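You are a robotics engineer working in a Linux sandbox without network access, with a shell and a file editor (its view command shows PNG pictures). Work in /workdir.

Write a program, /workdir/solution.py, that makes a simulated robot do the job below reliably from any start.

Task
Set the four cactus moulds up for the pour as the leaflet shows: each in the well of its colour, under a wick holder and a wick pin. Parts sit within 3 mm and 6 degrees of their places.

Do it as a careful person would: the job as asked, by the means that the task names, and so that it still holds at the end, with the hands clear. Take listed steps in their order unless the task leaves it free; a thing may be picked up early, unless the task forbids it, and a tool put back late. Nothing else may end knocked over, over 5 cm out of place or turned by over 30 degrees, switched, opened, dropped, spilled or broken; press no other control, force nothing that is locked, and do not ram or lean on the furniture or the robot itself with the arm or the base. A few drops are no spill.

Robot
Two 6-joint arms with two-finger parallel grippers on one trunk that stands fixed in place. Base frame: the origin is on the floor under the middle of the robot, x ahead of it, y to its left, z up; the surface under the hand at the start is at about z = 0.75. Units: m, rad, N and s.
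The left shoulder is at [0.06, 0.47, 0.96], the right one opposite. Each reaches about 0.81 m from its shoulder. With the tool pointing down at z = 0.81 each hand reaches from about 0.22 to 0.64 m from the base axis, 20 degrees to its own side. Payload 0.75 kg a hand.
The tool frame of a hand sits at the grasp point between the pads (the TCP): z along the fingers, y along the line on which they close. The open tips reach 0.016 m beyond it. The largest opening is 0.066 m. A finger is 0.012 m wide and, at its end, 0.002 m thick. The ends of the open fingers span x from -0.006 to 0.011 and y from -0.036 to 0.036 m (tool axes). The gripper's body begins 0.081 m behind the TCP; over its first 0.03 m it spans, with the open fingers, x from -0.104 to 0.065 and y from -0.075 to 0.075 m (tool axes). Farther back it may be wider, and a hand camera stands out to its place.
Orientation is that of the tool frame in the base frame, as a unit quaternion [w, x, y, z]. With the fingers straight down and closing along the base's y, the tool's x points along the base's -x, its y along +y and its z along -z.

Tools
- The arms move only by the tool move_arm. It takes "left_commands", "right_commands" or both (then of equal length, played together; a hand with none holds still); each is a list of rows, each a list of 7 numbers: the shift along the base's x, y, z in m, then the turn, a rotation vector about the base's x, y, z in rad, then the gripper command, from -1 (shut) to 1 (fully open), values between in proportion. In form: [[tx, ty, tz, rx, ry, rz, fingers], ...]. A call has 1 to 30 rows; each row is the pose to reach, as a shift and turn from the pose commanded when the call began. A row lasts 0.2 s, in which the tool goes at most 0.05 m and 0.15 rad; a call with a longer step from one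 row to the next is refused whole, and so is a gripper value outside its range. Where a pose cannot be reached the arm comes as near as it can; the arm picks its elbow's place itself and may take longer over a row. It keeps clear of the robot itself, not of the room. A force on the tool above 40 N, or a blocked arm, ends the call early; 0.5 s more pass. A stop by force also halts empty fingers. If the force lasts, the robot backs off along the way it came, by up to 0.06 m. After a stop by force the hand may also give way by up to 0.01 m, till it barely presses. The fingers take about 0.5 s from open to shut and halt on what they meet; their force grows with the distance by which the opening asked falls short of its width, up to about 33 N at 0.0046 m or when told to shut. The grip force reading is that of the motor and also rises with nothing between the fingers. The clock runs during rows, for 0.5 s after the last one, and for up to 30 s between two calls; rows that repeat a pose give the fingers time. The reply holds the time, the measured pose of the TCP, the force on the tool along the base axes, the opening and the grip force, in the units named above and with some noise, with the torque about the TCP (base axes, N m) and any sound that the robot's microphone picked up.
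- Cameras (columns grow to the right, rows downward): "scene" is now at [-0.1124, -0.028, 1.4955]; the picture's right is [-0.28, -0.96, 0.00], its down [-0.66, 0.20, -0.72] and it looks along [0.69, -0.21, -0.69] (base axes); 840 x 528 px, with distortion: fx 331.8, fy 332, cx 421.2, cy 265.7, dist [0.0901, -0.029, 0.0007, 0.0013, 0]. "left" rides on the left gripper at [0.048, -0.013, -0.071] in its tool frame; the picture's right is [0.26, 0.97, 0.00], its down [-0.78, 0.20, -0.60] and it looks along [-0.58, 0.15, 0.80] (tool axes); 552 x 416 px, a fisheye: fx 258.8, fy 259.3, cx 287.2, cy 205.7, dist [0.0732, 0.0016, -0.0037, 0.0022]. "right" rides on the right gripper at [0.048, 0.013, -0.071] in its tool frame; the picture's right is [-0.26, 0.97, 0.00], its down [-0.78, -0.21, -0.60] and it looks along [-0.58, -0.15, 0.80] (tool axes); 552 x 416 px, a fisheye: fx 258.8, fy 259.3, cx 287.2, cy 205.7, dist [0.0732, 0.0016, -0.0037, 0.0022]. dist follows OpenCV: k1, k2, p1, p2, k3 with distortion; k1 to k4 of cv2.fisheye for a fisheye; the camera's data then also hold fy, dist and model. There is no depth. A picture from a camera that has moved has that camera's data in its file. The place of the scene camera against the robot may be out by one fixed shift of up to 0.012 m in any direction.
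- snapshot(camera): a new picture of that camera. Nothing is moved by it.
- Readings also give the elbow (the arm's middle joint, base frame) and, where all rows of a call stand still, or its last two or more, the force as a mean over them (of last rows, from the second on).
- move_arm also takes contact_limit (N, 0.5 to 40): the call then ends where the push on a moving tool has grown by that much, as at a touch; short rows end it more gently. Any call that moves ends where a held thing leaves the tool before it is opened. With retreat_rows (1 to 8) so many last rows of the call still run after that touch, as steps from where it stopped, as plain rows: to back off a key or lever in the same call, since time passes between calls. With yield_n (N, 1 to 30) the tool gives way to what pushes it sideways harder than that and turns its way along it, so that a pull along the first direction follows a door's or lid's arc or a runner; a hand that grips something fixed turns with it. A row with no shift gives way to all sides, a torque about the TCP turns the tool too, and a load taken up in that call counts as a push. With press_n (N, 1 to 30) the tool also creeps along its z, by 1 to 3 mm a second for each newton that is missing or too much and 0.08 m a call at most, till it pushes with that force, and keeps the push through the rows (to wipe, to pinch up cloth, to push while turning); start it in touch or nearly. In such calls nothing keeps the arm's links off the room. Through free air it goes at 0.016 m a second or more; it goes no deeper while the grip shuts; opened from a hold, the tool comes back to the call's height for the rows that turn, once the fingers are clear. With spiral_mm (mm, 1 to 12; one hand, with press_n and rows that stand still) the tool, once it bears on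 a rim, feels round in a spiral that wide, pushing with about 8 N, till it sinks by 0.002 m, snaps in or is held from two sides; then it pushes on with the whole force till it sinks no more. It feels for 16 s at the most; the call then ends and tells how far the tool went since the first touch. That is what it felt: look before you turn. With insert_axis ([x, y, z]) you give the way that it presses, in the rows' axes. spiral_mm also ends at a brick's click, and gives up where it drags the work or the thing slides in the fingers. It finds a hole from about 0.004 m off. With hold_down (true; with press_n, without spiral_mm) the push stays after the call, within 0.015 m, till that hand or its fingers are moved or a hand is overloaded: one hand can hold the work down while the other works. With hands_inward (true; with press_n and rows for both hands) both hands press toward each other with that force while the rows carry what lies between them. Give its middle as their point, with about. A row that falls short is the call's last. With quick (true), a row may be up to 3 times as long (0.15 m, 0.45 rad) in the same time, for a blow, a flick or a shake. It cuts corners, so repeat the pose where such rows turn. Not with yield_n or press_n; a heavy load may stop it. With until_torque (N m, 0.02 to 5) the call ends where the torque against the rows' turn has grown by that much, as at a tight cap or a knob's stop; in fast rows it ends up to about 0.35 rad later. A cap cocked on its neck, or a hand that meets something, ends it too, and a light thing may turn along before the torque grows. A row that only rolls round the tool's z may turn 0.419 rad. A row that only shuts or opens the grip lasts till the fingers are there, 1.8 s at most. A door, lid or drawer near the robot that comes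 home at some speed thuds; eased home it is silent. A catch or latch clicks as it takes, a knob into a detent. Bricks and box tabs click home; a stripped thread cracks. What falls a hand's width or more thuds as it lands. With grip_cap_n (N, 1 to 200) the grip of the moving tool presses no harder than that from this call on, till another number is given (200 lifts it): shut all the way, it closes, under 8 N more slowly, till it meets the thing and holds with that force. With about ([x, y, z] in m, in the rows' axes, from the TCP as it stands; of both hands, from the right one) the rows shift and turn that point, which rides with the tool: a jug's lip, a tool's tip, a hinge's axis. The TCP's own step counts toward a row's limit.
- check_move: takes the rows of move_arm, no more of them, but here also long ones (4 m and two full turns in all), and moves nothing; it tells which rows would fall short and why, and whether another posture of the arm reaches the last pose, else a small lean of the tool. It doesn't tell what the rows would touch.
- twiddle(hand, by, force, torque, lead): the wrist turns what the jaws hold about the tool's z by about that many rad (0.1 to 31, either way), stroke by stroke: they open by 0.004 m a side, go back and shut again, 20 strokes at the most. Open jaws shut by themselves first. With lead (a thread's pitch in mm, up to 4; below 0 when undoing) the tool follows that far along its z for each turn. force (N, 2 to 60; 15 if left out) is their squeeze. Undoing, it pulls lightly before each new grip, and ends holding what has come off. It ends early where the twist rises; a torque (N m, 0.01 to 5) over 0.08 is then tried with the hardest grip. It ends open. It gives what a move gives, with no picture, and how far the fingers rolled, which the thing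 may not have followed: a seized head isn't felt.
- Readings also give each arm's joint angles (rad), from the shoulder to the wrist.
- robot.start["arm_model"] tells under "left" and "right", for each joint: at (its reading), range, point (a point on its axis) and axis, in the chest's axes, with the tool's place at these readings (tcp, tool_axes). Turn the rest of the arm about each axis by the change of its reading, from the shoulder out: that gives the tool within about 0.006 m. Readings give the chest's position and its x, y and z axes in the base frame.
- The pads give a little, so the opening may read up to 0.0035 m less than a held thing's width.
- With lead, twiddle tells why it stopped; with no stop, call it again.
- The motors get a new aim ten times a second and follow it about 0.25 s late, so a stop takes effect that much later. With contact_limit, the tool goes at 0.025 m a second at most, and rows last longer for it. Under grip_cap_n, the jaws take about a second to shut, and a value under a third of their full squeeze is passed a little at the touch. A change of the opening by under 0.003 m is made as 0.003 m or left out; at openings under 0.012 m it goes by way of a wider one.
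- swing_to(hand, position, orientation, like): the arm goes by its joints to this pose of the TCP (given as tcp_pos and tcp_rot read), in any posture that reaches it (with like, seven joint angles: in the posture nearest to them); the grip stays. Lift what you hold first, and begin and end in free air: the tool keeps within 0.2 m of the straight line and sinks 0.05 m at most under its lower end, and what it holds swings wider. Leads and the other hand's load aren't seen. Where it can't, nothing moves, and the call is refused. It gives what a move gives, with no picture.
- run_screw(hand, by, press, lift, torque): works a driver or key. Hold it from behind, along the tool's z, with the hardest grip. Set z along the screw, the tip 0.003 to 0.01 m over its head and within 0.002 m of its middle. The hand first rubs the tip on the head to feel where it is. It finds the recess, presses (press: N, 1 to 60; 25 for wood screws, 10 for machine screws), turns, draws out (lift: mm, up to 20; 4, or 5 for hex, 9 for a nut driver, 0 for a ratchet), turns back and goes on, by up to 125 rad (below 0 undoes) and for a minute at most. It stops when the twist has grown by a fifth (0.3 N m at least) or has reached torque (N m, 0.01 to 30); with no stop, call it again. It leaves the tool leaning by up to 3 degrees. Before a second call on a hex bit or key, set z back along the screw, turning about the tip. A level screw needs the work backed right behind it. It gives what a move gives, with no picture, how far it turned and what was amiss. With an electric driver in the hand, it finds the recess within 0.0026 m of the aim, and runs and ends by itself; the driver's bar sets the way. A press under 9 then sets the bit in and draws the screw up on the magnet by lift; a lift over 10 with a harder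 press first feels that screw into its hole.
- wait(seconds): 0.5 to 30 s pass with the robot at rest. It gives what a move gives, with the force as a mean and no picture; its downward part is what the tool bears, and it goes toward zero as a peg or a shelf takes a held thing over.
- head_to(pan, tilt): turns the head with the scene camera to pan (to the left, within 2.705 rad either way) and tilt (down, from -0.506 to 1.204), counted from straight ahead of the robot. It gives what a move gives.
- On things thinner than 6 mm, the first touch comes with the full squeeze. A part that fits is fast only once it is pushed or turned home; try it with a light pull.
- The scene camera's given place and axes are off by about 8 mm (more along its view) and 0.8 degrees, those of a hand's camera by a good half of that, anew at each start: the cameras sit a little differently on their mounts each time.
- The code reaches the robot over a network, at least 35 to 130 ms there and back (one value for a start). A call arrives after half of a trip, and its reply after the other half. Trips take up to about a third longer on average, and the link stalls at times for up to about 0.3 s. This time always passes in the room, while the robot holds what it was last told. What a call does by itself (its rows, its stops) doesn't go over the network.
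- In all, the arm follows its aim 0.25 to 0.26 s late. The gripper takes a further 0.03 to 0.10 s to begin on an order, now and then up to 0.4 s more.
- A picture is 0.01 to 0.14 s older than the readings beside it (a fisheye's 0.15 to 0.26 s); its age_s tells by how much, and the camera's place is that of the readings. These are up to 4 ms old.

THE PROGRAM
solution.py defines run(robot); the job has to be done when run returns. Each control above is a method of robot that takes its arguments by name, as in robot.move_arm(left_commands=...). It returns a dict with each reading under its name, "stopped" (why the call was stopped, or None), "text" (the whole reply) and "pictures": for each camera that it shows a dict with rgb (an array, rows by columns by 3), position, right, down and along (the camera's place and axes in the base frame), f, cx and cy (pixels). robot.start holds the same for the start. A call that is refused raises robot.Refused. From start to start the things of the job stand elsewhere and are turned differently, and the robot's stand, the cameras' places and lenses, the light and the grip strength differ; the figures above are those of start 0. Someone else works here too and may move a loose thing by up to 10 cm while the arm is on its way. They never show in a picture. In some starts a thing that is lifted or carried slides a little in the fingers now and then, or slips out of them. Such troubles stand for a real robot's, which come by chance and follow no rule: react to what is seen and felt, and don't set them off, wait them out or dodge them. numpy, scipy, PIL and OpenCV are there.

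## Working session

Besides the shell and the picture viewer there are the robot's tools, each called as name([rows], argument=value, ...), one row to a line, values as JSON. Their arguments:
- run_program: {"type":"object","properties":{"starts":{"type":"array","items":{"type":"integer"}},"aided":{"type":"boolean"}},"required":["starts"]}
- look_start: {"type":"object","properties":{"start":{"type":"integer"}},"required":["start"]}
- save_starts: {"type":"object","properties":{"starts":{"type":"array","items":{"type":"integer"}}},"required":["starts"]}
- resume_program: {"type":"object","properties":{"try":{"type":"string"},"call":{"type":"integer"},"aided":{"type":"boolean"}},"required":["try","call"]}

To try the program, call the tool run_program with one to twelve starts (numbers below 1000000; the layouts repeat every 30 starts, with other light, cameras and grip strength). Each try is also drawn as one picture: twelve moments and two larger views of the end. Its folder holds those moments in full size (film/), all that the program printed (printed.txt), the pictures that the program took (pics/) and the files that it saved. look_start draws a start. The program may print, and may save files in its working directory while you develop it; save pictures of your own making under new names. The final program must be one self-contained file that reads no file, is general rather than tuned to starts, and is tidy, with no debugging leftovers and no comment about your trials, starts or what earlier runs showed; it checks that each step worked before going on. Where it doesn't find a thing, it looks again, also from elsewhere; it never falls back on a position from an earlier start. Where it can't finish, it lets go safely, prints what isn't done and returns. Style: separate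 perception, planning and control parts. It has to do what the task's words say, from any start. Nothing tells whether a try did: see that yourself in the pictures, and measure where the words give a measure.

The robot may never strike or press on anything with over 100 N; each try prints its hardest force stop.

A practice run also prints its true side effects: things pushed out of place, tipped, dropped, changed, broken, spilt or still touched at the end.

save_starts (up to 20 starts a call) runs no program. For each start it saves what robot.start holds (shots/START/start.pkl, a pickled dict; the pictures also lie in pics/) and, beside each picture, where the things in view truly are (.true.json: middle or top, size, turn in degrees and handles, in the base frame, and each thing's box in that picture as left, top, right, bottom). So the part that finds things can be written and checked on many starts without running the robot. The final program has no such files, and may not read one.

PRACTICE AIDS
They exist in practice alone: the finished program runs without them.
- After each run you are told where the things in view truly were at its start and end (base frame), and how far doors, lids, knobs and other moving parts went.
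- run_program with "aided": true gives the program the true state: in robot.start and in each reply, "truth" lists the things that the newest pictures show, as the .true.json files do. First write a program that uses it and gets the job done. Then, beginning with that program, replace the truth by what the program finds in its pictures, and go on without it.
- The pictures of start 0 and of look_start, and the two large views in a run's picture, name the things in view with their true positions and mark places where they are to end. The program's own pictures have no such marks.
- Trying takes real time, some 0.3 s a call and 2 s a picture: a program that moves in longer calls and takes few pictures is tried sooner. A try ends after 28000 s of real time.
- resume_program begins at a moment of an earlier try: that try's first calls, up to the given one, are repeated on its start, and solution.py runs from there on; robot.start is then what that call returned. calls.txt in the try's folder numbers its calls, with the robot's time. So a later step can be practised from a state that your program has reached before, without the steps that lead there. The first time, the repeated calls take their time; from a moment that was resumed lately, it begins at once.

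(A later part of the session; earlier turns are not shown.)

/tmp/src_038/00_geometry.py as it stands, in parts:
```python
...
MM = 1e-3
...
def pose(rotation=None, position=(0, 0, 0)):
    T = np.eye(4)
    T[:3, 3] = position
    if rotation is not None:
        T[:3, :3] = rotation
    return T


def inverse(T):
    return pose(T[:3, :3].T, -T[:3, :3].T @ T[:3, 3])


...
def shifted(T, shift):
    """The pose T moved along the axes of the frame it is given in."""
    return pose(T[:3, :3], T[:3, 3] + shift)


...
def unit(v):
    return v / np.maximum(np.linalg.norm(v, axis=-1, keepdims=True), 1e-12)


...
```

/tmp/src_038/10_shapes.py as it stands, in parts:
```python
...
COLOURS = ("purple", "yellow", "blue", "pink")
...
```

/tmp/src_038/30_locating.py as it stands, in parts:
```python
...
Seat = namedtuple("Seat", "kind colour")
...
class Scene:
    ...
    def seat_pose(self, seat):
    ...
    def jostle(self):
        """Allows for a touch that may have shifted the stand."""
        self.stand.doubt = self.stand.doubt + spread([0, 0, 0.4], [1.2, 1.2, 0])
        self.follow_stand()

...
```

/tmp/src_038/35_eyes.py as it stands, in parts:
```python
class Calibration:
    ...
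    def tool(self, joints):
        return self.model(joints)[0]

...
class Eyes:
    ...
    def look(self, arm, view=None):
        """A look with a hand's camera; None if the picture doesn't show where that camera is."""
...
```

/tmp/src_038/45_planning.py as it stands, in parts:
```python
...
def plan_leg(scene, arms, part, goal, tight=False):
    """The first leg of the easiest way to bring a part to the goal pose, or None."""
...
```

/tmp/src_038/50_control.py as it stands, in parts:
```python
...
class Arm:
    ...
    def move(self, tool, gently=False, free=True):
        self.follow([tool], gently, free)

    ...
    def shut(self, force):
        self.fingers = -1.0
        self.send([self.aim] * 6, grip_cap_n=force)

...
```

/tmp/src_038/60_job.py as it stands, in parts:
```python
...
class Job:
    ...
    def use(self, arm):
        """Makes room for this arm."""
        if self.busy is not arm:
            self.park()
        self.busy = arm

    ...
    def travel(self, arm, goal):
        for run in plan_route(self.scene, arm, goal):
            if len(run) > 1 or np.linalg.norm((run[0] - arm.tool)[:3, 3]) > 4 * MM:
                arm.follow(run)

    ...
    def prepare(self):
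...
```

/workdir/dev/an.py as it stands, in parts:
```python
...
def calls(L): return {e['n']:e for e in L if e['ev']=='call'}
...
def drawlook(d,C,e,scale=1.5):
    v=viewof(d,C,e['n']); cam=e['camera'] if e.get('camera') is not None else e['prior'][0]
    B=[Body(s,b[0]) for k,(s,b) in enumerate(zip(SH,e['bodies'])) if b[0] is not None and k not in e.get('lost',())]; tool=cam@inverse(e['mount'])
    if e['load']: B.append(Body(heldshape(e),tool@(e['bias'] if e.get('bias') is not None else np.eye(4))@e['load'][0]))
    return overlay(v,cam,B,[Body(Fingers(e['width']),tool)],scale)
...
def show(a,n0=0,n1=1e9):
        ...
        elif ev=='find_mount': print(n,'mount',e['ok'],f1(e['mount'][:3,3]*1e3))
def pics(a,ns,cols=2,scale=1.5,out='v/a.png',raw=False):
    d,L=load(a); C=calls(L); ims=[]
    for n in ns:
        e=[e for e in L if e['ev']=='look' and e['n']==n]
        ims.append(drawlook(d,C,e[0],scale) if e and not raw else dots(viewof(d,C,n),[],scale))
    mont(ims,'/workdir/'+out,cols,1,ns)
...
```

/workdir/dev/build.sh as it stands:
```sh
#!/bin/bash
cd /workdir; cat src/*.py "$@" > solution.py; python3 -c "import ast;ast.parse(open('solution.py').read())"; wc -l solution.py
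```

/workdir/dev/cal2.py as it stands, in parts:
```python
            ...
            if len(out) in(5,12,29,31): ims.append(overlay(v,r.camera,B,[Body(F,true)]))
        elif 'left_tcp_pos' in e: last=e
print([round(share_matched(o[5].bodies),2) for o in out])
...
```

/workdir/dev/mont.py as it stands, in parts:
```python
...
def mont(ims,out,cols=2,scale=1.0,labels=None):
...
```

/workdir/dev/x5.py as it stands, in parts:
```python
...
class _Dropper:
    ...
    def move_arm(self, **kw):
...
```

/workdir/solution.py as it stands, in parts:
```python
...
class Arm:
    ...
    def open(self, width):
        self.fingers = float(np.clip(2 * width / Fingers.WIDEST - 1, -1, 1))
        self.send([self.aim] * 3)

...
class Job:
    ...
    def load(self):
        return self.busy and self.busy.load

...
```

```bash
cd /workdir && python3 - <<'EOF'
import pickle,numpy as np
L=pickle.load(open('runs/037_start774/log.pkl','rb'))
C={e['n']:e for e in L if e['ev']=='call'}
for n in (530,532,533):
    e=C[n]; r=e['reply']; print(n,e['name'],{k:v for k,v in e['kw'].items() if 'commands' not in k},r['right_tcp_pos'],r['right_force'],r['right_gripper_width'])
rows=np.array(C[533]['kw']['right_commands']); print(np.round(rows[::2,:6]*1e3,1))
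open('/tmp/probe.py','w').write(f'''
import numpy as np
from scipy.spatial.transform import Rotation as R
ROWS=np.array({rows.tolist()})
def run(robot):
    last=np.zeros(7)
    for row in ROWS[:-2]:
        turn=(R.from_rotvec(row[3:6])*R.from_rotvec(last[3:6]).inv()).as_rotvec()
        r=robot.move_arm(right_commands=[[*map(float,row[:3]-last[:3]),*map(float,turn),-1.0]],contact_limit=30)
        last=row
        s=robot.snapshot(camera="right")
        tr=s.get("truth") or []
        b=[np.round(np.array(t["centre"])*1e3) for t in tr if t["name"]=="cactus mould board"]
        p=[t for t in tr if t["name"].endswith("pin")]
        p=min(p,key=lambda t:np.linalg.norm(np.array(t["centre"])[:2]-r["right_tcp_pos"][:2])) if p else None
        print(np.round(np.array(r["right_tcp_pos"])*1e3,1),r["right_force"],r["right_gripper_width"],r["stopped"],*b,*((np.round(np.array(p["centre"])*1e3),p["tilt"]) if p else ()))
''')
EOF
cp /tmp/probe.py solution.py
```

```text
530 move_arm {'contact_limit': 30} [0.3364, -0.286, 0.8251] [0.5, 0.9, 1.6] 0.0287
532 move_arm {'grip_cap_n': 15} [0.3368, -0.2861, 0.825] [0.8, -0.2, 4.8] 0.0129
533 move_arm {'contact_limit': 30} [0.3374, -0.2838, 0.8803] [0.0, -0.6, -2.9] 0.0126
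[[  3.    1.3   5.4   7.5 -13.    3.2]
 [  4.9   2.6  11.4  12.5 -20.6   3.2]
 [  5.8   3.2  17.2  14.1 -22.8   3.3]
 [  5.8   3.3  24.7  14.5 -23.3   3.3]
 [  5.7   3.2  33.7  14.6 -23.1   3.4]
 [  5.5   3.1  43.   14.6 -22.9   3.5]
 [  5.3   3.   51.3  14.6 -22.8   3.6]
 [  5.2   3.   57.4  14.6 -22.7   3.7]
 [  5.1   2.9  61.4  14.6 -22.6   3.7]
 [  5.1   2.9  64.1  14.6 -22.5   3.8]
 [  5.1   2.9  64.1  14.6 -22.5   3.8]]
```

resume_program(try="037_start774", call=532, aided=true)

```text
start 774: the program ran to its end; ended at 843 s after 38 calls; force stops 0; side effects: wick pin is still touched; picture: runs/041_start774/film.png
truly, at the start (base frame, m): pink cactus mould middle [0.465, 0.235, 0.779], turned -90.0 degrees; three-hole wick holder middle [0.465, -0.28, 0.773], turned -90.0 degrees; wick pin middle [0.335, -0.24, 0.792], turned -90.0 degrees; blue cactus mould middle [0.365, 0.235, 0.779], turned -90.0 degrees; three-hole wick holder middle [0.465, -0.32, 0.773], turned -90.0 degrees; wick pin middle [0.335, -0.29, 0.792], turned -90.0 degrees; yellow cactus mould middle [0.465, 0.147, 0.779], turned -90.0 degrees; three-hole wick holder middle [0.465, -0.36, 0.773], turned -90.0 degrees; wick pin middle [0.335, -0.34, 0.792], turned -90.0 degrees; purple cactus mould middle [0.365, 0.147, 0.779], turned -90.0 degrees; three-hole wick holder middle [0.465, -0.4, 0.773], turned -90.0 degrees; wick pin middle [0.335, -0.39, 0.792], turned -90.0 degrees; cactus mould board middle [0.405, -0.07, 0.778], turned -90.0 degrees; mould stand middle [0.465, -0.07, 0.789], turned -90.0 degrees; brown mailer box middle [0.602, 0.35, 0.763], turned -88.0 degrees; seven-cup succulent mould middle [0.611, -0.113, 0.836], turned -80.0 degrees
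truly, at the end (base frame, m): pink cactus mould middle [0.463, 0.05, 0.787], turned -91.0 degrees; three-hole wick holder middle [0.464, 0.049, 0.81], turned -90.0 degrees; wick pin middle [0.464, 0.049, 0.799], turned -90.0 degrees; blue cactus mould middle [0.463, -0.031, 0.787], turned -90.0 degrees; three-hole wick holder middle [0.463, -0.031, 0.81], turned -90.0 degrees; wick pin middle [0.335, -0.289, 0.843], turned -91.0 degrees; yellow cactus mould middle [0.463, -0.11, 0.787], turned -90.0 degrees; three-hole wick holder middle [0.463, -0.111, 0.81], turned -90.0 degrees; wick pin middle [0.331, -0.34, 0.792], turned -90.0 degrees; purple cactus mould middle [0.462, -0.19, 0.787], turned -90.0 degrees; three-hole wick holder middle [0.463, -0.19, 0.81], turned -90.0 degrees; wick pin middle [0.331, -0.39, 0.792], turned -90.0 degrees; cactus mould board middle [0.403, -0.07, 0.778], turned -90.0 degrees; mould stand middle [0.463, -0.071, 0.789], turned -90.0 degrees; pink heart mould middle [0.634, -0.291, 0.756], turned -87.0 degrees; seven-cup succulent mould middle [0.611, -0.113, 0.836], turned -80.0 degrees
truly, parts that move: kitchen scale tare button slides from 0 (shut) to 2 (open) mm: -0 at the start, -0 to -0 on the way, -0 at the end; tool case lid turns from 0 (shut) to 100 (open) degrees: -0 at the start, -0 to -0 on the way, -0 at the end
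[ 336.7 -286.   825.1] [2.1, 0.7, -2.0] 0.0129 None [405. -70. 778.] [ 336. -292.  792.] 2
[ 336.6 -286.   825.3] [2.9, 1.4, -8.1] 0.0129 None [405. -70. 778.] [ 336. -292.  792.] 2
[ 335.3 -285.9  825.6] [2.9, 3.5, -12.4] 0.0129 None [404. -70. 778.] [ 334. -292.  792.] 2
[ 334.9 -285.9  825.8] [3.9, 4.2, -13.8] 0.0129 None [404. -70. 778.] [ 334. -292.  792.] 1
[ 333.9 -286.2  827.6] [-2.7, 2.2, -9.8] 0.0129 None [403. -70. 778.] [ 333. -291.  792.] 1
[ 333.9 -285.6  835. ] [-1.7, -0.2, -3.5] 0.0129 None [403. -70. 778.] [ 332. -290.  799.] 1
[ 333.9 -285.3  838.4] [-1.6, -0.2, -3.1] 0.0129 None [403. -70. 778.] [ 332. -290.  802.] 1
[ 333.8 -285.2  842.8] [-1.8, -0.9, -3.4] 0.0129 None [403. -70. 778.] [ 332. -290.  806.] 1
[ 334.  -285.4  846.3] [-2.4, -0.8, -2.3] 0.0129 None [403. -70. 778.] [ 333. -290.  810.] 1
[ 334.6 -285.   850.9] [-2.5, -0.3, -3.4] 0.0129 None [403. -70. 778.] [ 333. -290.  814.] 2
[ 334.9 -284.7  856.5] [-0.6, -0.8, -3.3] 0.0129 None [403. -70. 778.] [ 333. -290.  820.] 2
[ 334.8 -284.6  862.3] [0.3, 0.0, -2.6] 0.0129 None [403. -70. 778.] [ 333. -290.  826.] 2
[ 335.2 -284.6  865.8] [-0.6, 0.0, -2.8] 0.0129 None [403. -70. 778.] [ 333. -290.  829.] 2
[ 335.4 -284.5  868.7] [-0.7, 0.2, -2.2] 0.0129 None [403. -70. 778.] [ 334. -290.  832.] 2
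[ 336.3 -284.3  872.5] [-0.3, 0.5, -2.4] 0.0129 None [403. -70. 778.] [ 334. -289.  836.] 2
[ 337.  -283.9  875.3] [-0.4, 0.3, -2.1] 0.0129 None [403. -70. 778.] [ 335. -289.  839.] 2
[ 337.2 -283.8  877.1] [0.8, -0.3, -2.4] 0.0129 None [403. -70. 778.] [ 335. -289.  841.] 2
[ 337.4 -283.8  879.3] [0.1, 1.1, -1.2] 0.0129 None [403. -70. 778.] [ 336. -289.  843.] 2
[ 337.1 -284.   879.7] [0.7, 0.2, -1.9] 0.0129 None [403. -70. 778.] [ 335. -289.  843.] 2
```

```bash
cd /workdir && cp /tmp/final_038.py solution.py && python3 - <<'EOF'
import sys
exec(open('/workdir/dev/an.py').read())
show('037_start774',519,535)
d,L=load('037_start774'); C=calls(L)
for n in range(524,535):
    tr=C[n]['reply'].get('truth')
    if tr: print(n,C[n]['name'],[(t['centre'],t['tilt']) for t in tr if t['name'].endswith('pin') and abs(t['centre'][1]+.29)<.02])
pk=[e for e in L if e['ev']=='pick' and e['n0']<532][-1]; print(np.round(pk['at']@pk['grasp'],3))
print('----'); show('021_start37',440,450)
EOF
```

```text
Traceback (most recent call last):
  File "<stdin>", line 2, in <module>
  File "<string>", line 75, in <module>
IndexError: list index out of range
```

```bash
cd /workdir && tail -8 dev/an.py; cat > dev/a0.py <<'EOF'
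_s=open('/workdir/dev/an.py').read()
exec(_s[:_s.index('def pics(')])
EOF
python3 - <<'EOF'
exec(open('/workdir/dev/a0.py').read())
show('037_start774',519,535)
d,L=load('037_start774'); C=calls(L)
for n in range(524,535):
    tr=C[n]['reply'].get('truth')
    if tr: print(n,C[n]['name'],[(t['centre'],t['tilt']) for t in tr if t['name'].endswith('pin') and abs(t['centre'][1]+.29)<.02])
pk=[e for e in L if e['ev']=='pick' and e['n0']<532][-1]; print(np.round(pk['at']@pk['grasp'],3))
print('----'); show('021_start37',440,450)
EOF
```

```text
    for n in ns:
        e=[e for e in L if e['ev']=='look' and e['n']==n]
        ims.append(drawlook(d,C,e[0],scale) if e and not raw else dots(viewof(d,C,n),[],scale))
    mont(ims,'/workdir/'+out,cols,1,ns)
if __name__=='__main__':
    a=sys.argv
    if a[1]=='show': show(a[2],*map(int,a[3:]))
    if a[1] in('pics','raw'): pics(a[2],list(map(int,a[5:])),int(a[3]),float(a[4]),raw=a[1]=='raw')
520  mv r g   [0.4 1.0 -35.8] err [1.1 0.2 2.7] 0.2° w 12.6 F [1.1 0.7 1.2]
521 look [0.1 0.1 -0.2] 0.1° board:93 stand:79 load:100 dload [0.0 0.0 0.0 0.0 0.0 0.0] togoal [1.4 0.1 4.5] tilt 0.4 E[0.1 1.5 -0.5] t1
523  mv r g F [0.0 0.0 30.0] err [0.8 0.1 2.9] 0.3° w 20.6 F [-0.2 0.1 -1.6]
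524 look [-0.2 0.1 0.3] 0.0° board:100 stand:85 
524 accept P2 True [0.2 120.3 9.3] tilt 0.4
===== ('Pin', 'blue')
--- pick P1 right [326.1 -289.7 762.0] lean 7
525  mv r   F [-128.3 -334.4 2.4] err [-0.3 0.8 -1.1] 0.3° w 20.6 F [1.9 1.6 -1.6]
527 look [-0.0 0.4 0.7] 0.1° board:97 stand:85 
528  mv r   F [1.6 0.4 -27.5] err [0.1 -0.2 -0.1] 0.1° w 28.7 F [-0.4 0.6 1.3]
529 look [-0.1 -0.1 0.0] 0.1° board:95 stand:86 
530  mv r g F [0.0 0.3 -16.9] err [0.9 0.2 -0.6] 0.4° w 28.7 F [0.5 0.9 1.6]
531 look [0.2 0.1 0.3] 0.1° board:84 stand:89 
532 shut w 12.9 f 14.9
533  mv r g   [0.0 0.0 56.0] err [0.6 1.9 -0.8] 0.4° w 12.6 F [0.0 -0.6 -2.9]
534 look [2.8 -0.6 0.1] 0.4° board:98 stand:91 load:55 dload [-0.0 -1.9 0.0 -0.9 -1.3 -5.0] E[-0.7 -0.7 6.8] t5
--- place [-0.4 40.0 10.0]
535  mv r   F [0.0 0.0 21.6] err [0.0 0.4 -0.8] 0.1° w 12.6 F [0.0 0.2 -2.5]
536  mv r   F [125.5 257.9 2.3] err [-2.8 -0.3 1.3] 0.4° w 12.6 F [-3.3 -4.7 -0.8]
524 snapshot [([0.335, -0.29, 0.792], 0)]
525 move_arm [([0.335, -0.29, 0.792], 0)]
526 move_arm [([0.335, -0.29, 0.792], 0)]
527 snapshot [([0.335, -0.29, 0.792], 0)]
528 move_arm [([0.335, -0.29, 0.792], 0)]
529 snapshot [([0.335, -0.29, 0.792], 0)]
530 move_arm [([0.335, -0.29, 0.792], 0)]
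531 snapshot [([0.335, -0.29, 0.792], 0)]
532 move_arm [([0.336, -0.292, 0.792], 2)]
533 move_arm [([0.336, -0.288, 0.836], 5)]
534 snapshot [([0.336, -0.288, 0.836], 5)]
[[-0.74 -0.66  0.1   0.33]
 [-0.66  0.75  0.09 -0.29]
 [-0.14 -0.   -0.99  0.82]
 [ 0.    0.    0.    1.  ]]
----
442 look [-0.0 0.0 0.3] 0.2° board:98 stand:85 H0:46 
443  mv r   F [1.3 0.1 -25.9] err [-0.6 -1.3 -0.9] 0.4° w 30.6 F [0.6 -0.6 1.1]
444 look [-0.0 0.2 -0.5] 0.1° board:89 stand:90 Mbl:53 H0:50 
445  mv r g F [0.7 1.1 -15.7] err [0.7 0.1 -0.3] 0.2° w 30.6 F [1.0 0.4 1.0]
446 look [-0.1 -0.1 -0.1] 0.1° board:84 stand:80 
447 shut w 12.7 f 15.2
448  mv r g   [0.0 0.0 56.0] err [0.9 0.2 1.0] 0.3° w 12.7 F [0.2 0.1 -2.5]
449 look [0.1 0.0 0.3] 0.2° board:98 stand:76 load:98 dload [0.1 0.5 -0.0 -0.0 0.4 -2.6] togoal [-128.0 -308.5 47.4] tilt 0.7 E[0.8 0.7 0.7] t1
--- place [-0.1 -40.4 9.8]
449 follow Mishap('the right arm stopped: DROP Pin')
```

```bash
cd /workdir && cat > dev/shuts.py <<'EOF'
exec(open('/workdir/dev/a0.py').read())
R=[]
for d in sorted(sum((glob.glob(f'/workdir/runs/{p}*') for p in sys.argv[1:]),[])):
    if not os.path.exists(d+'/log.pkl'): continue
    L=pickle.load(open(d+'/log.pkl','rb')); name=d.split('/')[-1]; C=calls(L); pk=None; last=None
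    for e in L:
        if e['ev']=='pick': pk=e
        if e['ev']=='look' and e.get('tool') is not None: last=e
        if e['ev']=='call' and 'grip_cap_n' in e['kw'] and pk['part']>=10 and abs(pk['at'][2,2])>.99 and pk['at'][1,3]<-.1:
            n=e['n']; t0,t1=C[n-1]['reply'].get('truth'),e['reply'].get('truth')
            if not t0 or not t1 or n+1 not in C: continue
            at=last['bodies'][pk['part']][0]; tool=last['tool']; h=pk['side']
            near=lambda tr:min((t for t in tr if t['name'].endswith('pin')),key=lambda t:np.linalg.norm(np.array(t['centre'])[:2]-at[:2,3]))
            try: a,b=near(t0),near(t1)
            except ValueError: continue
            mv=(np.array(b['centre'])-a['centre'])*1e3
            err=(tool-at@pk['grasp'])[:3,3]*1e3; y=tool[:3,1]; x=unit(np.cross(y,Z))
            dF=np.array(e['reply'][h+'_force'])-C[n-2]['reply'][h+'_force']; dp=(np.array(e['reply'][h+'_tcp_pos'])-C[n-2]['reply'][h+'_tcp_pos'])*1e3
            R.append((name,n,err@y,err@x,mv@y,mv@x,b['tilt'],np.degrees(np.arcsin(y[2])),dF@y,dF[2],dp@y))
A=np.array([r[2:] for r in R]); print(len(R)); print('   erry errx mvy mvx tilt roll dFy dFz dpy'); print('mean',f1(A.mean(0))); print('sd',f1(A.std(0)))
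print(np.round(np.corrcoef(A.T),2))
for r in sorted(R,key=lambda r:-np.hypot(r[4],r[5]))[:12]: print(r[0],r[1],f1(r[2:]))
print(Counter(A[:,4].astype(int)))
print(np.percentile(abs(A[:,0]),[50,75,90,95,99]))
EOF
python3 dev/shuts.py 02 03
```

```text
311
   erry errx mvy mvx tilt roll dFy dFz dpy
mean [-0.1 -0.1 0.0 -0.0 0.2 0.0 0.1 2.3 0.2]
sd [0.6 0.7 0.5 0.4 0.5 0.1 0.9 2.0 0.6]
[[ 1.   -0.01  0.32 -0.01  0.03  0.22 -0.17 -0.12 -0.58]
 [-0.01  1.   -0.02  0.09  0.06 -0.07 -0.03  0.01 -0.05]
 [ 0.32 -0.02  1.    0.04 -0.14 -0.01  0.09 -0.16  0.27]
 [-0.01  0.09  0.04  1.    0.    0.03 -0.01  0.17  0.  ]
 [ 0.03  0.06 -0.14  0.    1.   -0.07 -0.04 -0.21 -0.  ]
 [ 0.22 -0.07 -0.01  0.03 -0.07  1.   -0.11  0.02 -0.25]
 [-0.17 -0.03  0.09 -0.01 -0.04 -0.11  1.    0.03  0.24]
 [-0.12  0.01 -0.16  0.17 -0.21  0.02  0.03  1.   -0.02]
 [-0.58 -0.05  0.27  0.   -0.   -0.25  0.24 -0.02  1.  ]]
034_start625 357 [-1.0 0.3 -2.2 -0.2 2.0 -0.0 -0.7 2.2 0.2]
037_start774 532 [-0.5 0.9 -2.2 -0.6 2.0 -0.2 -1.0 3.2 -0.3]
021_start35 400 [-0.3 0.2 -0.7 -1.2 0.0 0.0 0.0 0.3 0.3]
036_start721 452 [-0.3 0.2 -0.9 -0.5 0.0 -0.0 2.5 -0.5 0.0]
038_start836 384 [0.4 -0.8 1.0 0.2 0.0 -0.0 1.7 6.0 0.1]
026_start279 466 [-0.0 0.0 -0.9 -0.5 0.0 0.0 -1.6 0.7 -0.4]
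032_start501 383 [-0.1 -1.0 -0.7 -0.7 0.0 0.0 0.3 3.1 0.1]
038_start862 400 [-0.3 1.0 0.5 0.9 0.0 -0.0 0.6 0.5 0.5]
036_start742 482 [-0.3 -0.5 0.5 -0.9 0.0 0.0 0.3 2.7 0.5]
033_start565 471 [1.1 -1.3 0.3 -1.0 1.0 0.0 -1.2 0.3 -0.1]
024_start58 482 [0.3 -1.1 0.3 -1.0 0.0 0.0 -0.0 2.0 -0.3]
032_start506 361 [-0.4 0.7 -0.3 1.0 1.0 0.0 -1.8 3.0 -0.3]
Counter({np.int64(0): 255, np.int64(1): 48, np.int64(2): 8})
[0.4  0.68 0.98 1.17 1.38]
```

```bash
cd /workdir && cat src/35_eyes*; cat >> dev/shuts.py <<'EOF'
for r in R:
    if r[0] in('034_start625','037_start774'): print(r[0],r[1],f1(r[2:]))
EOF
python3 dev/shuts.py 034_start625 037_start774 | tail -9
```

```text
class Calibration:
    """Takes an arm's readings to the true poses of its tool and camera.

    A Kalman filter learns from every picture an offset of each joint, a shift of the whole arm,
    and a small slack of the tool that holds only near the present posture.
    """
    OFFSETS, SHIFT, SLACK = np.array([20, 25, 30, 55, 40, 55]) * 1e-3, np.array([15, 15, 6]) * MM, spread(0.25, 0.9)

    def __init__(self, kinematics, mount):
        self.kinematics, self.mount = kinematics, mount
        self.state = np.zeros(15)
        self.doubt = block_diag(np.diag(self.OFFSETS ** 2), np.diag(self.SHIFT ** 2), self.SLACK)

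    def model(self, joints):
        """The tool's true pose, and how it changes with the state."""
        T, jacobian = self.kinematics.forward(joints + self.state[:6])
        slope = np.hstack([jacobian, np.vstack([np.zeros((3, 3)), T[:3, :3].T]), np.eye(6)])
        return nudged(shifted(T, self.state[6:9]), self.state[9:]), slope

    def tool(self, joints):
        return self.model(joints)[0]

    def tool_doubt(self, joints):
        slope = self.model(joints)[1]
        return slope @ self.doubt @ slope.T

    def camera(self, joints):
        return self.tool(joints) @ self.mount, reframed(self.tool_doubt(joints), inverse(self.mount))

    def nominal(self, tools):
        return pose(None, -self.state[6:9]) @ tools @ inverse(nudged(np.eye(4), self.state[9:]))

    def postures(self, tools):
        joints, stretch = self.kinematics.postures(self.nominal(tools))
        return joints - self.state[:6], stretch

    def joints(self, tool, near):
        """The readings at which the tool truly has this pose, or None."""
        joints = self.kinematics.solve(self.nominal(tool), near + self.state[:6])
        return None if joints is None else joints - self.state[:6]

    def moved(self, change):
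        keep = np.r_[np.ones(9), np.full(6, np.exp(-np.linalg.norm(change) / 0.5))]
        self.state *= keep
        self.doubt *= np.outer(keep, keep)
        self.loosen((1 - keep[-1] ** 2) * self.SLACK + spread(0.03, 0.12))

    def loosen(self, doubt):
        self.doubt[9:, 9:] += doubt

    def learn(self, joints, camera, doubt):
        """Takes in the camera's pose and covariance after a fit that had this filter as its prior."""
        for _ in range(3):
            tool, slope = self.model(joints)
            gain = self.doubt @ slope.T @ np.linalg.inv(slope @ self.doubt @ slope.T)
            self.state += gain @ change_between(tool, camera @ inverse(self.mount))
        self.doubt -= gain @ (slope @ self.doubt @ slope.T - reframed(doubt, self.mount)) @ gain.T
        self.loosen(spread(0.05, 0.15))


class Eyes:
    """Takes pictures, and keeps the scene, the arms' calibrations and the held part's pose true to them."""

    def __init__(self, robot, scene):
        self.robot, self.scene = robot, scene
        self.head = None            # the head camera's true pose, once it has found the stand

    def picture(self, camera):
        return View(self.robot.snapshot(camera=camera)["pictures"][camera])

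    def survey(self):
        """A look from the head, which finds the stand anew if it has moved; None if the stand doesn't show."""
        scene, view = self.scene, self.picture("scene")
        if self.head is None:
            self.head = camera = scene.find_stand(view, view.read, HEAD_DOUBT)
        else:
            kit = fit(view, self.head, STILL_DOUBT, scene.placed())
            moved = min(share_matched([one]) for one in kit.bodies[:2]) < 0.7
            camera = scene.find_stand(view, self.head, STILL_DOUBT) if moved else kit.camera
        if camera is None:
            return None
        bodies = scene.placed()
        for body, one in zip(bodies[2:], fit(view, camera, None, bodies).bodies[2:]):
            if one.sought >= 20 and one.matched < 0.3 * one.sought and body not in scene.seated.values():
                scene.lose(body)
        return Sight(view, camera)

    def find_mount(self, arm, view):
        """Finds how the camera sits on the hand, from where the fingers show.  Tells whether it could."""
        result = locate_camera(view, arm.calibration.mount, spread(0.35, 4), [Body(Fingers(arm.width), np.eye(4))])
        if share_matched(result.bodies) < 0.6:
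            return False
        arm.calibration.mount = result.camera
        return True

    def look(self, arm, view=None):
        """A look with a hand's camera; None if the picture doesn't show where that camera is."""
        view = view or self.picture(arm.side)
        calibration, bodies = arm.calibration, self.scene.placed()
        fingers = Body(Fingers(arm.width), inverse(calibration.mount))
        riders = [fingers] + carried([arm.load] if arm.load else [], fingers.at)
        camera, doubt = calibration.camera(arm.joints)
        result = fit(view, camera, doubt, bodies, riders)
        telling = sum(one.sought for one in result.bodies) > 60       # a few edges may match, or fail to, by chance
        if telling and share_matched(result.bodies) < 0.68:
            extra = spread(0.7, 3)
            wide = locate_camera(view, camera, doubt + extra, bodies, riders)
            gained = sum(new.matched - old.matched for new, old in zip(wide.bodies, result.bodies))
            if (gained > 18 and share_matched(wide.bodies) > share_matched(result.bodies) + 0.05
                    and share_matched(wide.bodies[:2]) > share_matched(result.bodies[:2]) - 0.15):
                calibration.loosen(reframed(extra, calibration.mount))
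                result = fit(view, camera, doubt + extra, bodies, riders, {"camera": wide.camera}, (2.5, 1.5, 1.5))
        if telling and share_matched(result.bodies) < 0.45 and share_matched(result.bodies[:2]) < 0.7:
            return None
        calibration.learn(arm.joints, result.camera, result.doubt)
        shares, absent = {}, []
        for body, one in zip(bodies, result.bodies):
            if one.sought >= 12:
                shares[body] = one.matched / one.sought
                if body.doubt is not None and shares[body] > 0.5:
                    body.at, body.doubt = one.at, one.doubt + level_doubt(one.at, [0.01, 0.01, 0.2], [0.3, 0.3, 0.01])
                elif one.sought >= (30 if isinstance(body.shape, Pin) else 60) and shares[body] < 0.2:
                    absent.append(body)
        self.scene.follow_stand()
        if arm.load:
            shares[arm.load] = self.follow_load(arm, view, result.camera, fingers)
        return Sight(view, result.camera, riders, shares, absent)

    def follow_load(self, arm, view, camera, fingers):
        """Measures how the held part sits between the fingers, and gives the share of its edges that matched.

        It counts as having slid only where that fits the picture clearly better.  Sunk out of sight, it isn't judged.
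        """
        load, mount = arm.load, arm.calibration.mount
        shape, seen = load.shape, load.bias @ load.at
        blockers = [fingers] + carried(self.scene.placed(), inverse(camera))
        pinch = inverse(load.at) @ pose(None, Fingers.TIP - Z * 5 * MM)
        steady = load.doubt + reframed(spread([0.1, 0.3, 0.1], [0.15, 0.05, 0.15]), pinch)
        result = fit(view, mount, None, [Body(shape, seen, steady)], blockers, None, (3, 2, 1.5, 1.5)).bodies[0]
        if result.sought < 25:
            return 1
        loose = steady + reframed(spread([0.1, 10, 0.1], [4, 0.05, 4]), pinch)
        if isinstance(shape, Mould):
            loose += spread([1, 1, 6], [0.5, 0.5, 0])
        elif isinstance(shape, Holder):
            loose += spread([4, 0, 0.3], [0, 0.3, 0])
        slid = locate_body(view, mount, Body(shape, seen, loose), blockers)
        if isinstance(shape, Pin) and slid.score > result.score + 2:
            slid = locate_swung(view, mount, Body(shape, slid.at), pose(inverse(slid.at)[:3, :3], shape.middle), blockers)
        if slid.score > result.score + 2 + 0.04 * result.sought:
            result = slid
        if share_matched([result]) > 0.45:
            load.at, load.doubt = inverse(load.bias) @ result.at, result.doubt
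        return share_matched([result])

    def gauge_load(self, arm, resting):
        """Learns the bias of the last look at a held part that still has the height and tilt of this resting pose.

        One picture tells a part's distance and tilt less exactly than its support does.
        """
        load, tool = arm.load, arm.tool
        seen, eye = tool @ load.at, transform(tool, arm.calibration.mount[:3, 3])
        ray = transform(seen, load.shape.middle) - eye
        middle = eye + ray * (transform(resting, load.shape.middle) - eye)[2] / ray[2]
        R = turn(np.cross(seen[:3, 2], resting[:3, 2])) @ seen[:3, :3]
        if np.linalg.norm(middle - eye - ray) < 4 * MM and angle_between(seen[:3, 2], resting[:3, 2]) < 3 * DEG:
            at = inverse(tool) @ pose(R, middle - R @ load.shape.middle)
            load.at, load.bias = at, load.at @ inverse(at)
034_start625 321 [0.8 0.6 0.0 0.0 1.0 0.1 0.6 1.2 -0.2]
034_start625 357 [-1.0 0.3 -2.2 -0.2 2.0 -0.0 -0.7 2.2 0.2]
034_start625 381 [-1.0 -0.8 -0.3 1.0 1.0 -0.1 -0.3 1.4 1.5]
034_start625 405 [-0.5 -0.3 0.0 0.0 0.0 0.2 -0.1 1.0 0.7]
037_start774 489 [-1.2 -1.3 -1.0 0.3 1.0 0.1 -0.4 -0.4 0.2]
037_start774 502 [1.5 -0.5 1.0 -0.3 0.0 0.1 -1.4 -0.4 -0.4]
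037_start774 532 [-0.5 0.9 -2.2 -0.6 2.0 -0.2 -1.0 3.2 -0.3]
037_start774 594 [-0.5 -0.3 0.0 0.0 0.0 0.1 0.0 5.4 0.8]
037_start774 624 [-0.3 1.4 0.0 0.0 0.0 -0.1 0.7 2.1 0.5]
```

```bash
cd /workdir && python3 - <<'EOF'
exec(open('/workdir/dev/a0.py').read())
ims=[];lab=[]
for run,ns in (('037_start774',(531,534)),('034_start625',(356,359))):
    d,L=load(run); C=calls(L)
    for n in ns:
        e=[e for e in L if e['ev']=='look' and e['n']==n][0]
        im=drawlook(d,C,e,3); ims.append(im[120*3:300*3,170*3:400*3]); lab.append(run+' %d'%n)
mont(ims,'/workdir/v/a.png',2,1,lab)
EOF
```

```text
(no output)
```

View /workdir/v/a.png

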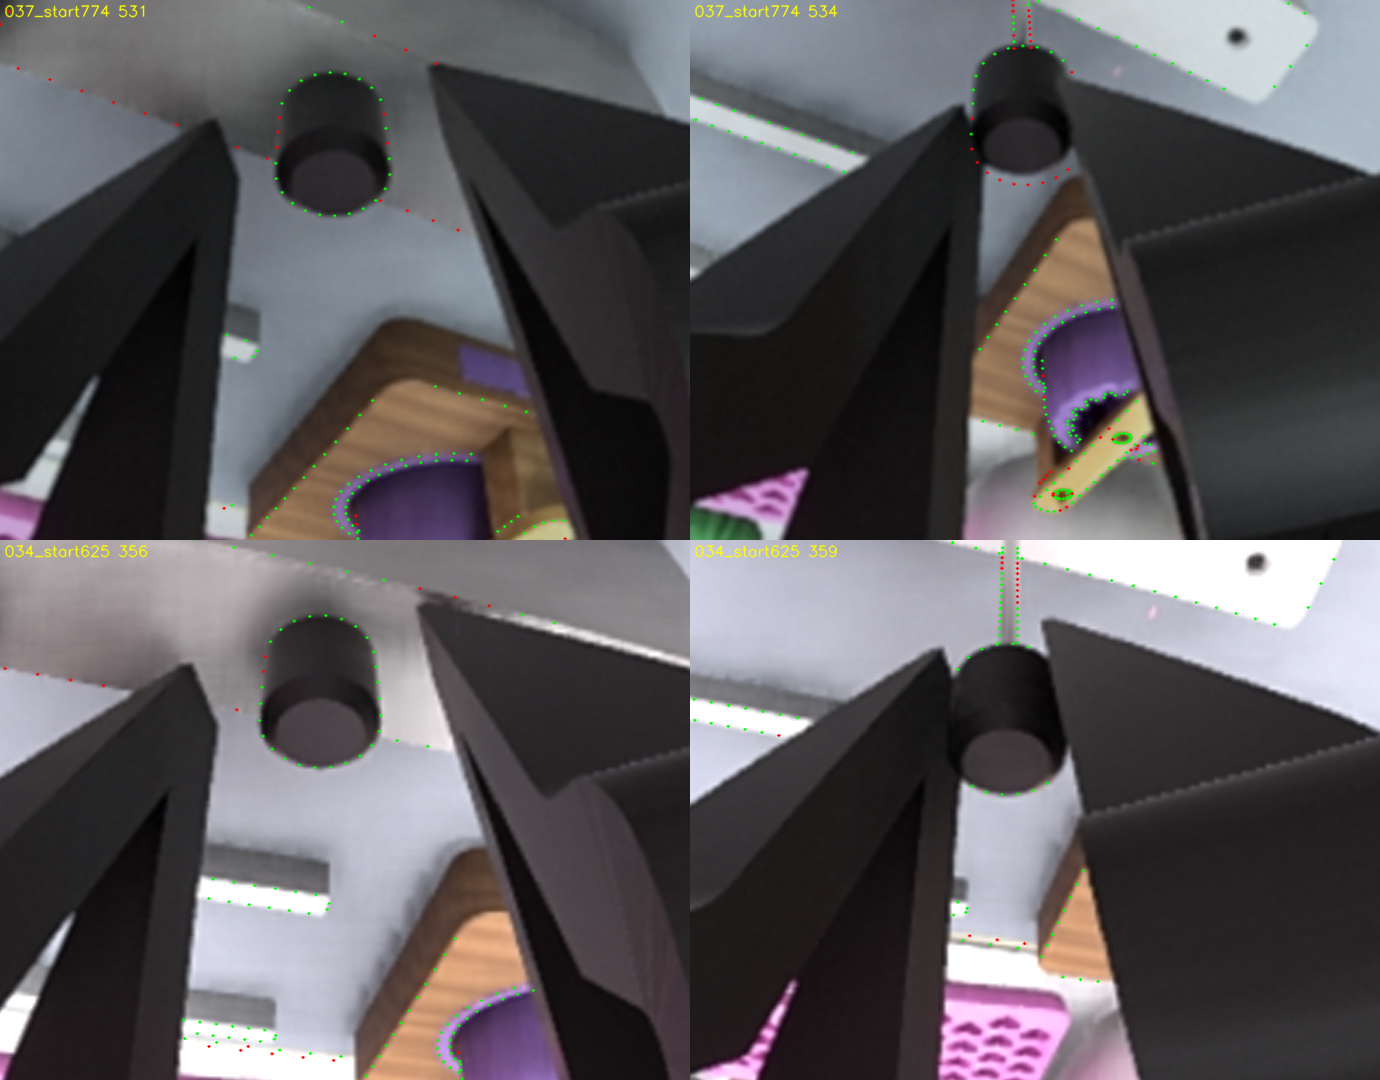

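```bash
cd /workdir && grep -n "wait" -B5 -A1 runs/040_start2046/calls.txt; cat > solution.py <<'EOF'
import numpy as np
def run(robot):
    for k in range(12):
        r=robot.move_arm(right_commands=[[0,0,0.003,0,0,0,-1.0]],contact_limit=30)
        s=robot.snapshot(camera="right")
        tr=s.get("truth") or []
        b=[np.round(np.array(t["centre"])*1e3) for t in tr if t["name"]=="cactus mould board"]
        p=[t for t in tr if t["name"].endswith("pin")]
        p=min(p,key=lambda t:np.linalg.norm(np.array(t["centre"])[:2]-r["right_tcp_pos"][:2])) if p else None
        print(np.round(np.array(r["right_tcp_pos"])*1e3,1),r["right_force"],r["right_gripper_width"],r["stopped"],*b,*((np.round(np.array(p["centre"])*1e3),p["tilt"]) if p else ()))
EOF
```

```text
490-490 788.5 s snapshot
491-491 791.1 s move_arm
492-492 791.1 s snapshot
493-493 793.7 s move_arm
494-494 796.5 s move_arm
495:495 798.6 s wait
496-496 802.3 s move_arm
```

resume_program(try="040_start2046", call=493, aided=true)

```text
start 2046: the program ran to its end; ended at 805 s after 24 calls; force stops 0; side effects: none; picture: runs/042_start2046/film.png
truly, at the start (base frame, m): pink cactus mould middle [0.515, 0.185, 0.779], turned -90.0 degrees; three-hole wick holder middle [0.515, -0.33, 0.773], turned -90.0 degrees; wick pin middle [0.385, -0.29, 0.792], turned -90.0 degrees; blue cactus mould middle [0.415, 0.185, 0.779], turned -90.0 degrees; three-hole wick holder middle [0.515, -0.37, 0.773], turned -90.0 degrees; wick pin middle [0.385, -0.34, 0.792], turned -90.0 degrees; yellow cactus mould middle [0.515, 0.097, 0.779], turned -90.0 degrees; three-hole wick holder middle [0.515, -0.41, 0.773], turned -90.0 degrees; wick pin middle [0.385, -0.39, 0.792], turned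 -90.0 degrees; purple cactus mould middle [0.415, 0.097, 0.779], turned -90.0 degrees; three-hole wick holder middle [0.515, -0.45, 0.773], turned -90.0 degrees; wick pin middle [0.385, -0.44, 0.792], turned -90.0 degrees; cactus mould board middle [0.455, -0.12, 0.778], turned -90.0 degrees; mould stand middle [0.515, -0.12, 0.789], turned -90.0 degrees; kitchen scale tare button middle [0.639, -0.03, 0.769], slid to -0.0 (shut 0.0, open 0.002); seven-cup succulent mould middle [0.661, -0.163, 0.836], turned -80.0 degrees
truly, at the end (base frame, m): pink cactus mould middle [0.512, 0.0, 0.787], turned -91.0 degrees; three-hole wick holder middle [0.511, 0.001, 0.81], turned -91.0 degrees; wick pin middle [0.511, 0.0, 0.799], turned -92.0 degrees; blue cactus mould middle [0.51, -0.08, 0.787], turned -91.0 degrees; three-hole wick holder middle [0.51, -0.079, 0.81], turned -91.0 degrees; wick pin middle [0.51, -0.079, 0.799], turned -91.0 degrees; yellow cactus mould middle [0.51, -0.16, 0.787], turned -91.0 degrees; three-hole wick holder middle [0.509, -0.16, 0.81], turned -91.0 degrees; wick pin middle [0.51, -0.16, 0.799], turned -100.0 degrees; purple cactus mould middle [0.508, -0.24, 0.787], turned -91.0 degrees; three-hole wick holder middle [0.509, -0.24, 0.81], turned -91.0 degrees; wick pin middle [0.376, -0.439, 0.793], turned -84.0 degrees; cactus mould board middle [0.45, -0.119, 0.778], turned -91.0 degrees; flat daisy mould middle [0.673, -0.561, 0.755], turned -77.0 degrees; pink heart mould middle [0.684, -0.341, 0.756], turned -87.0 degrees; small flower mould middle [0.635, -0.633, 0.756], turned -65.0 degrees
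truly, parts that move: kitchen scale tare button slides from 0 (shut) to 2 (open) mm: -0 at the start, -0 to -0 on the way, -0 at the end; tool case lid turns from 0 (shut) to 100 (open) degrees: -0 at the start, -0 to -0 on the way, -0 at the end
[ 385.2 -440.4  826.4] [1.9, -0.1, -4.9] 0.0133 None [ 455. -120.  778.] [ 385. -441.  792.] 3
[ 383.8 -440.   826.1] [3.7, 0.7, -6.5] 0.0133 None [ 454. -120.  778.] [ 384. -441.  792.] 3
[ 382.2 -439.8  826.6] [0.0, -0.4, -4.3] 0.0133 None [ 453. -120.  778.] [ 382. -441.  792.] 2
[ 381.2 -439.9  827.1] [5.6, 2.0, -8.7] 0.0133 None [ 453. -120.  778.] [ 382. -441.  792.] 2
[ 379.3 -439.8  827.8] [2.9, 2.2, -12.8] 0.0133 None [ 452. -119.  778.] [ 380. -440.  792.] 2
[ 378.1 -439.6  828.9] [3.5, 1.7, -12.0] 0.0133 None [ 451. -119.  778.] [ 378. -440.  792.] 2
[ 376.3 -439.   830.5] [1.9, 2.8, -13.7] 0.0133 None [ 450. -119.  778.] [ 377. -439.  793.] 2
[ 375.9 -439.   833.6] [-0.1, 1.2, -11.8] 0.0133 None [ 450. -119.  778.] [ 376. -439.  793.] 2
[ 379.9 -439.5  843.6] [0.8, 0.2, -1.5] 0.0024 stopped in row 1 (right hand): the held thing left the tool; the commanded pose is now the measured one [ 450. -119.  778.] [ 376. -439.  793.] 2
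[ 379.3 -439.5  843.8] [1.0, -0.2, -1.3] 0.0 None [ 450. -119.  778.] [ 376. -439.  793.] 2
[ 377.3 -439.1  844.3] [0.8, 0.5, -2.4] 0.0 None [ 450. -119.  778.] [ 376. -439.  793.] 2
[ 376.2 -438.7  847.2] [0.1, 0.0, -1.5] 0.0 None [ 450. -119.  778.] [ 376. -439.  793.] 2
```

```bash
cd /workdir && cp /tmp/final_038.py solution.py && ls runs/040_start2046/film; python3 -c "
import cv2
im=cv2.imread('runs/040_start2046/film.png'); print(im.shape)
h,w=im.shape[:2]
cv2.imwrite('v/a.png',im[int(h*0.58):])
im=cv2.imread('runs/040_start2046/pics/'+sorted(__import__('os').listdir('runs/040_start2046/pics'))[0]); print(im is None)
"; ls runs/040_start2046/pics | grep -E "^(48|49)[0-9]_"
```

```text
00_0s.png
01_40s.png
02_80s.png
03_118s.png
04_166s.png
05_235s.png
06_332s.png
07_462s.png
08_632s.png
09_745s.png
10_873s.png
11_1002s.png
(1000, 1280, 3)
True
480_right.json
480_right.png
482_right.json
482_right.png
485_right.json
485_right.png
489_right.json
489_right.png
491_right.json
491_right.png
493_right.json
493_right.png
496_right.json
496_right.png
499_right.json
499_right.png
```

View /workdir/v/a.png

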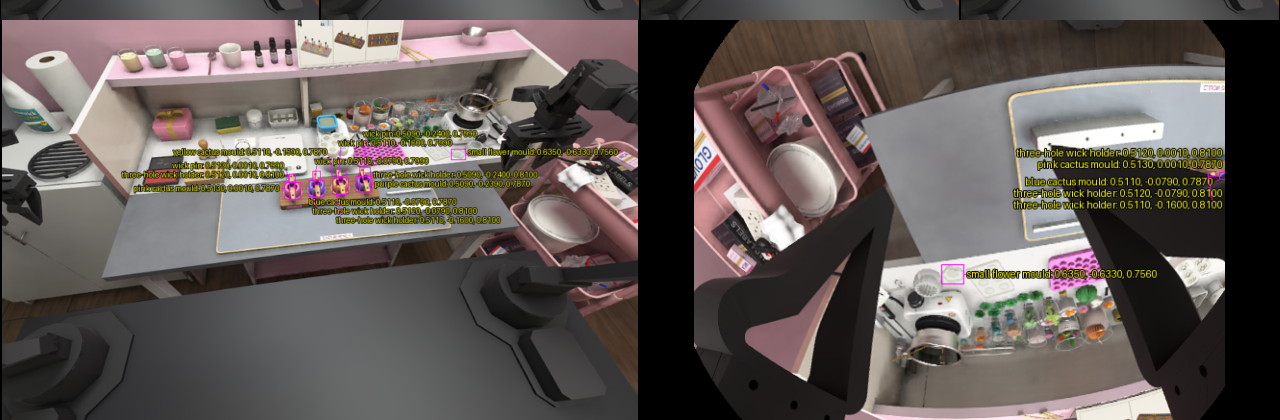

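```bash
cd /workdir && cat > dev/wedge.py <<'EOF'


# ---- development experiment
import pickle


def run(robot):
    job = Job(robot)
    job.prepare()
    scene, rng, out = job.scene, np.random.default_rng(int(abs(robot.start["left_tcp_pos"][0]) * 1e4)), []
    pins = [p for p in scene.parts if isinstance(p.shape, Pin) and p not in scene.lost]
    replies = []
    class Spy:
        def __getattr__(self, name):
            def call(**kw):
                replies.append(getattr(robot, name)(**kw)); del replies[:-3]
                return replies[-1]
            return call
    spy = Spy()
    job.eyes.robot = spy
    for arm in job.arms:
        arm.robot = spy
    def state(arm, at):
        r = replies[-1]
        tr = [t for t in r.get("truth") or [] if t["name"].endswith("pin")]
        t = min(tr, key=lambda t: np.linalg.norm(np.array(t["centre"])[:2] - at[:2, 3])) if tr else None
        b = [t["centre"] for t in r.get("truth") or [] if t["name"] == "cactus mould board"]
        return dict(pos=r[arm.side + "_tcp_pos"], F=r[arm.side + "_force"], w=arm.width, pin=t and t["centre"], tilt=t and t["tilt"], board=b and b[0])
    for part in pins:
        try:
            leg = plan_leg(scene, job.arms, part, scene.seat_pose(Seat(Pin, COLOURS[rng.integers(4)])))
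            arm, grasp = leg.arm, leg.grasp
            job.use(arm)
            job.travel(arm, shifted(part.at @ grasp, Z * 45 * MM))
            arm.open(leg.opening)
            job.look(arm, part)
            for k in range(15):
                variant, d = "ABC"[k % 3], rng.choice([-1, 1]) * rng.uniform(0.3, 2.2) * MM
                arm.move(shifted(part.at @ grasp, Z * 17 * MM))
                job.look(arm)
                home = part.at.copy()
                arm.move(home @ grasp @ pose(None, Y * d), gently=True)
                job.look(arm)
                e = dict(variant=variant, d=d, err=(inverse(part.at @ grasp) @ arm.tool)[:3, 3], tool=arm.tool, s0=state(arm, home), part=scene.parts.index(part))
                if variant == "B":
                    arm.shut(5)
                if variant == "C":
                    arm.shut(8)
                else:
                    arm.shut(15)
                e["s1"] = state(arm, home)
                start = arm.tool
                arm.move(shifted(start, Z * 6 * MM), gently=True, free=False)
                e["s2"] = state(arm, home)
                e["rise"] = (arm.tool - start)[:3, 3]
                arm.move(shifted(start, Z * 1 * MM), gently=True, free=False)
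                arm.open(leg.opening)
                e["s3"] = state(arm, home)
                out.append(e)
                scene.jostle()
            arm.move(shifted(part.at @ grasp, Z * 45 * MM))
        except Exception as x:
            print(repr(x)[:80])
            job.busy.open(0.03)
            job.busy.move(shifted(job.busy.tool, Z * 40 * MM))
        pickle.dump(out, open("wedge.pkl", "wb"))
    print(len(out), sum(e["rise"][2] < 3 * MM for e in out))
EOF
dev/build.sh dev/wedge.py; grep -n "def jostle" -A10 src/30*
```

```text
2294 solution.py
300:    def jostle(self):
301-        """Allows for a touch that may have shifted the stand."""
302-        self.stand.doubt = self.stand.doubt + spread([0, 0, 0.4], [1.2, 1.2, 0])
303-        self.follow_stand()
304-
305-    def unseat(self, part):
306-        self.seated = {seat: other for seat, other in self.seated.items() if other is not part}
307-
308-    def lose(self, part):
309-        self.unseat(part)
310-        if part not in self.lost:
```

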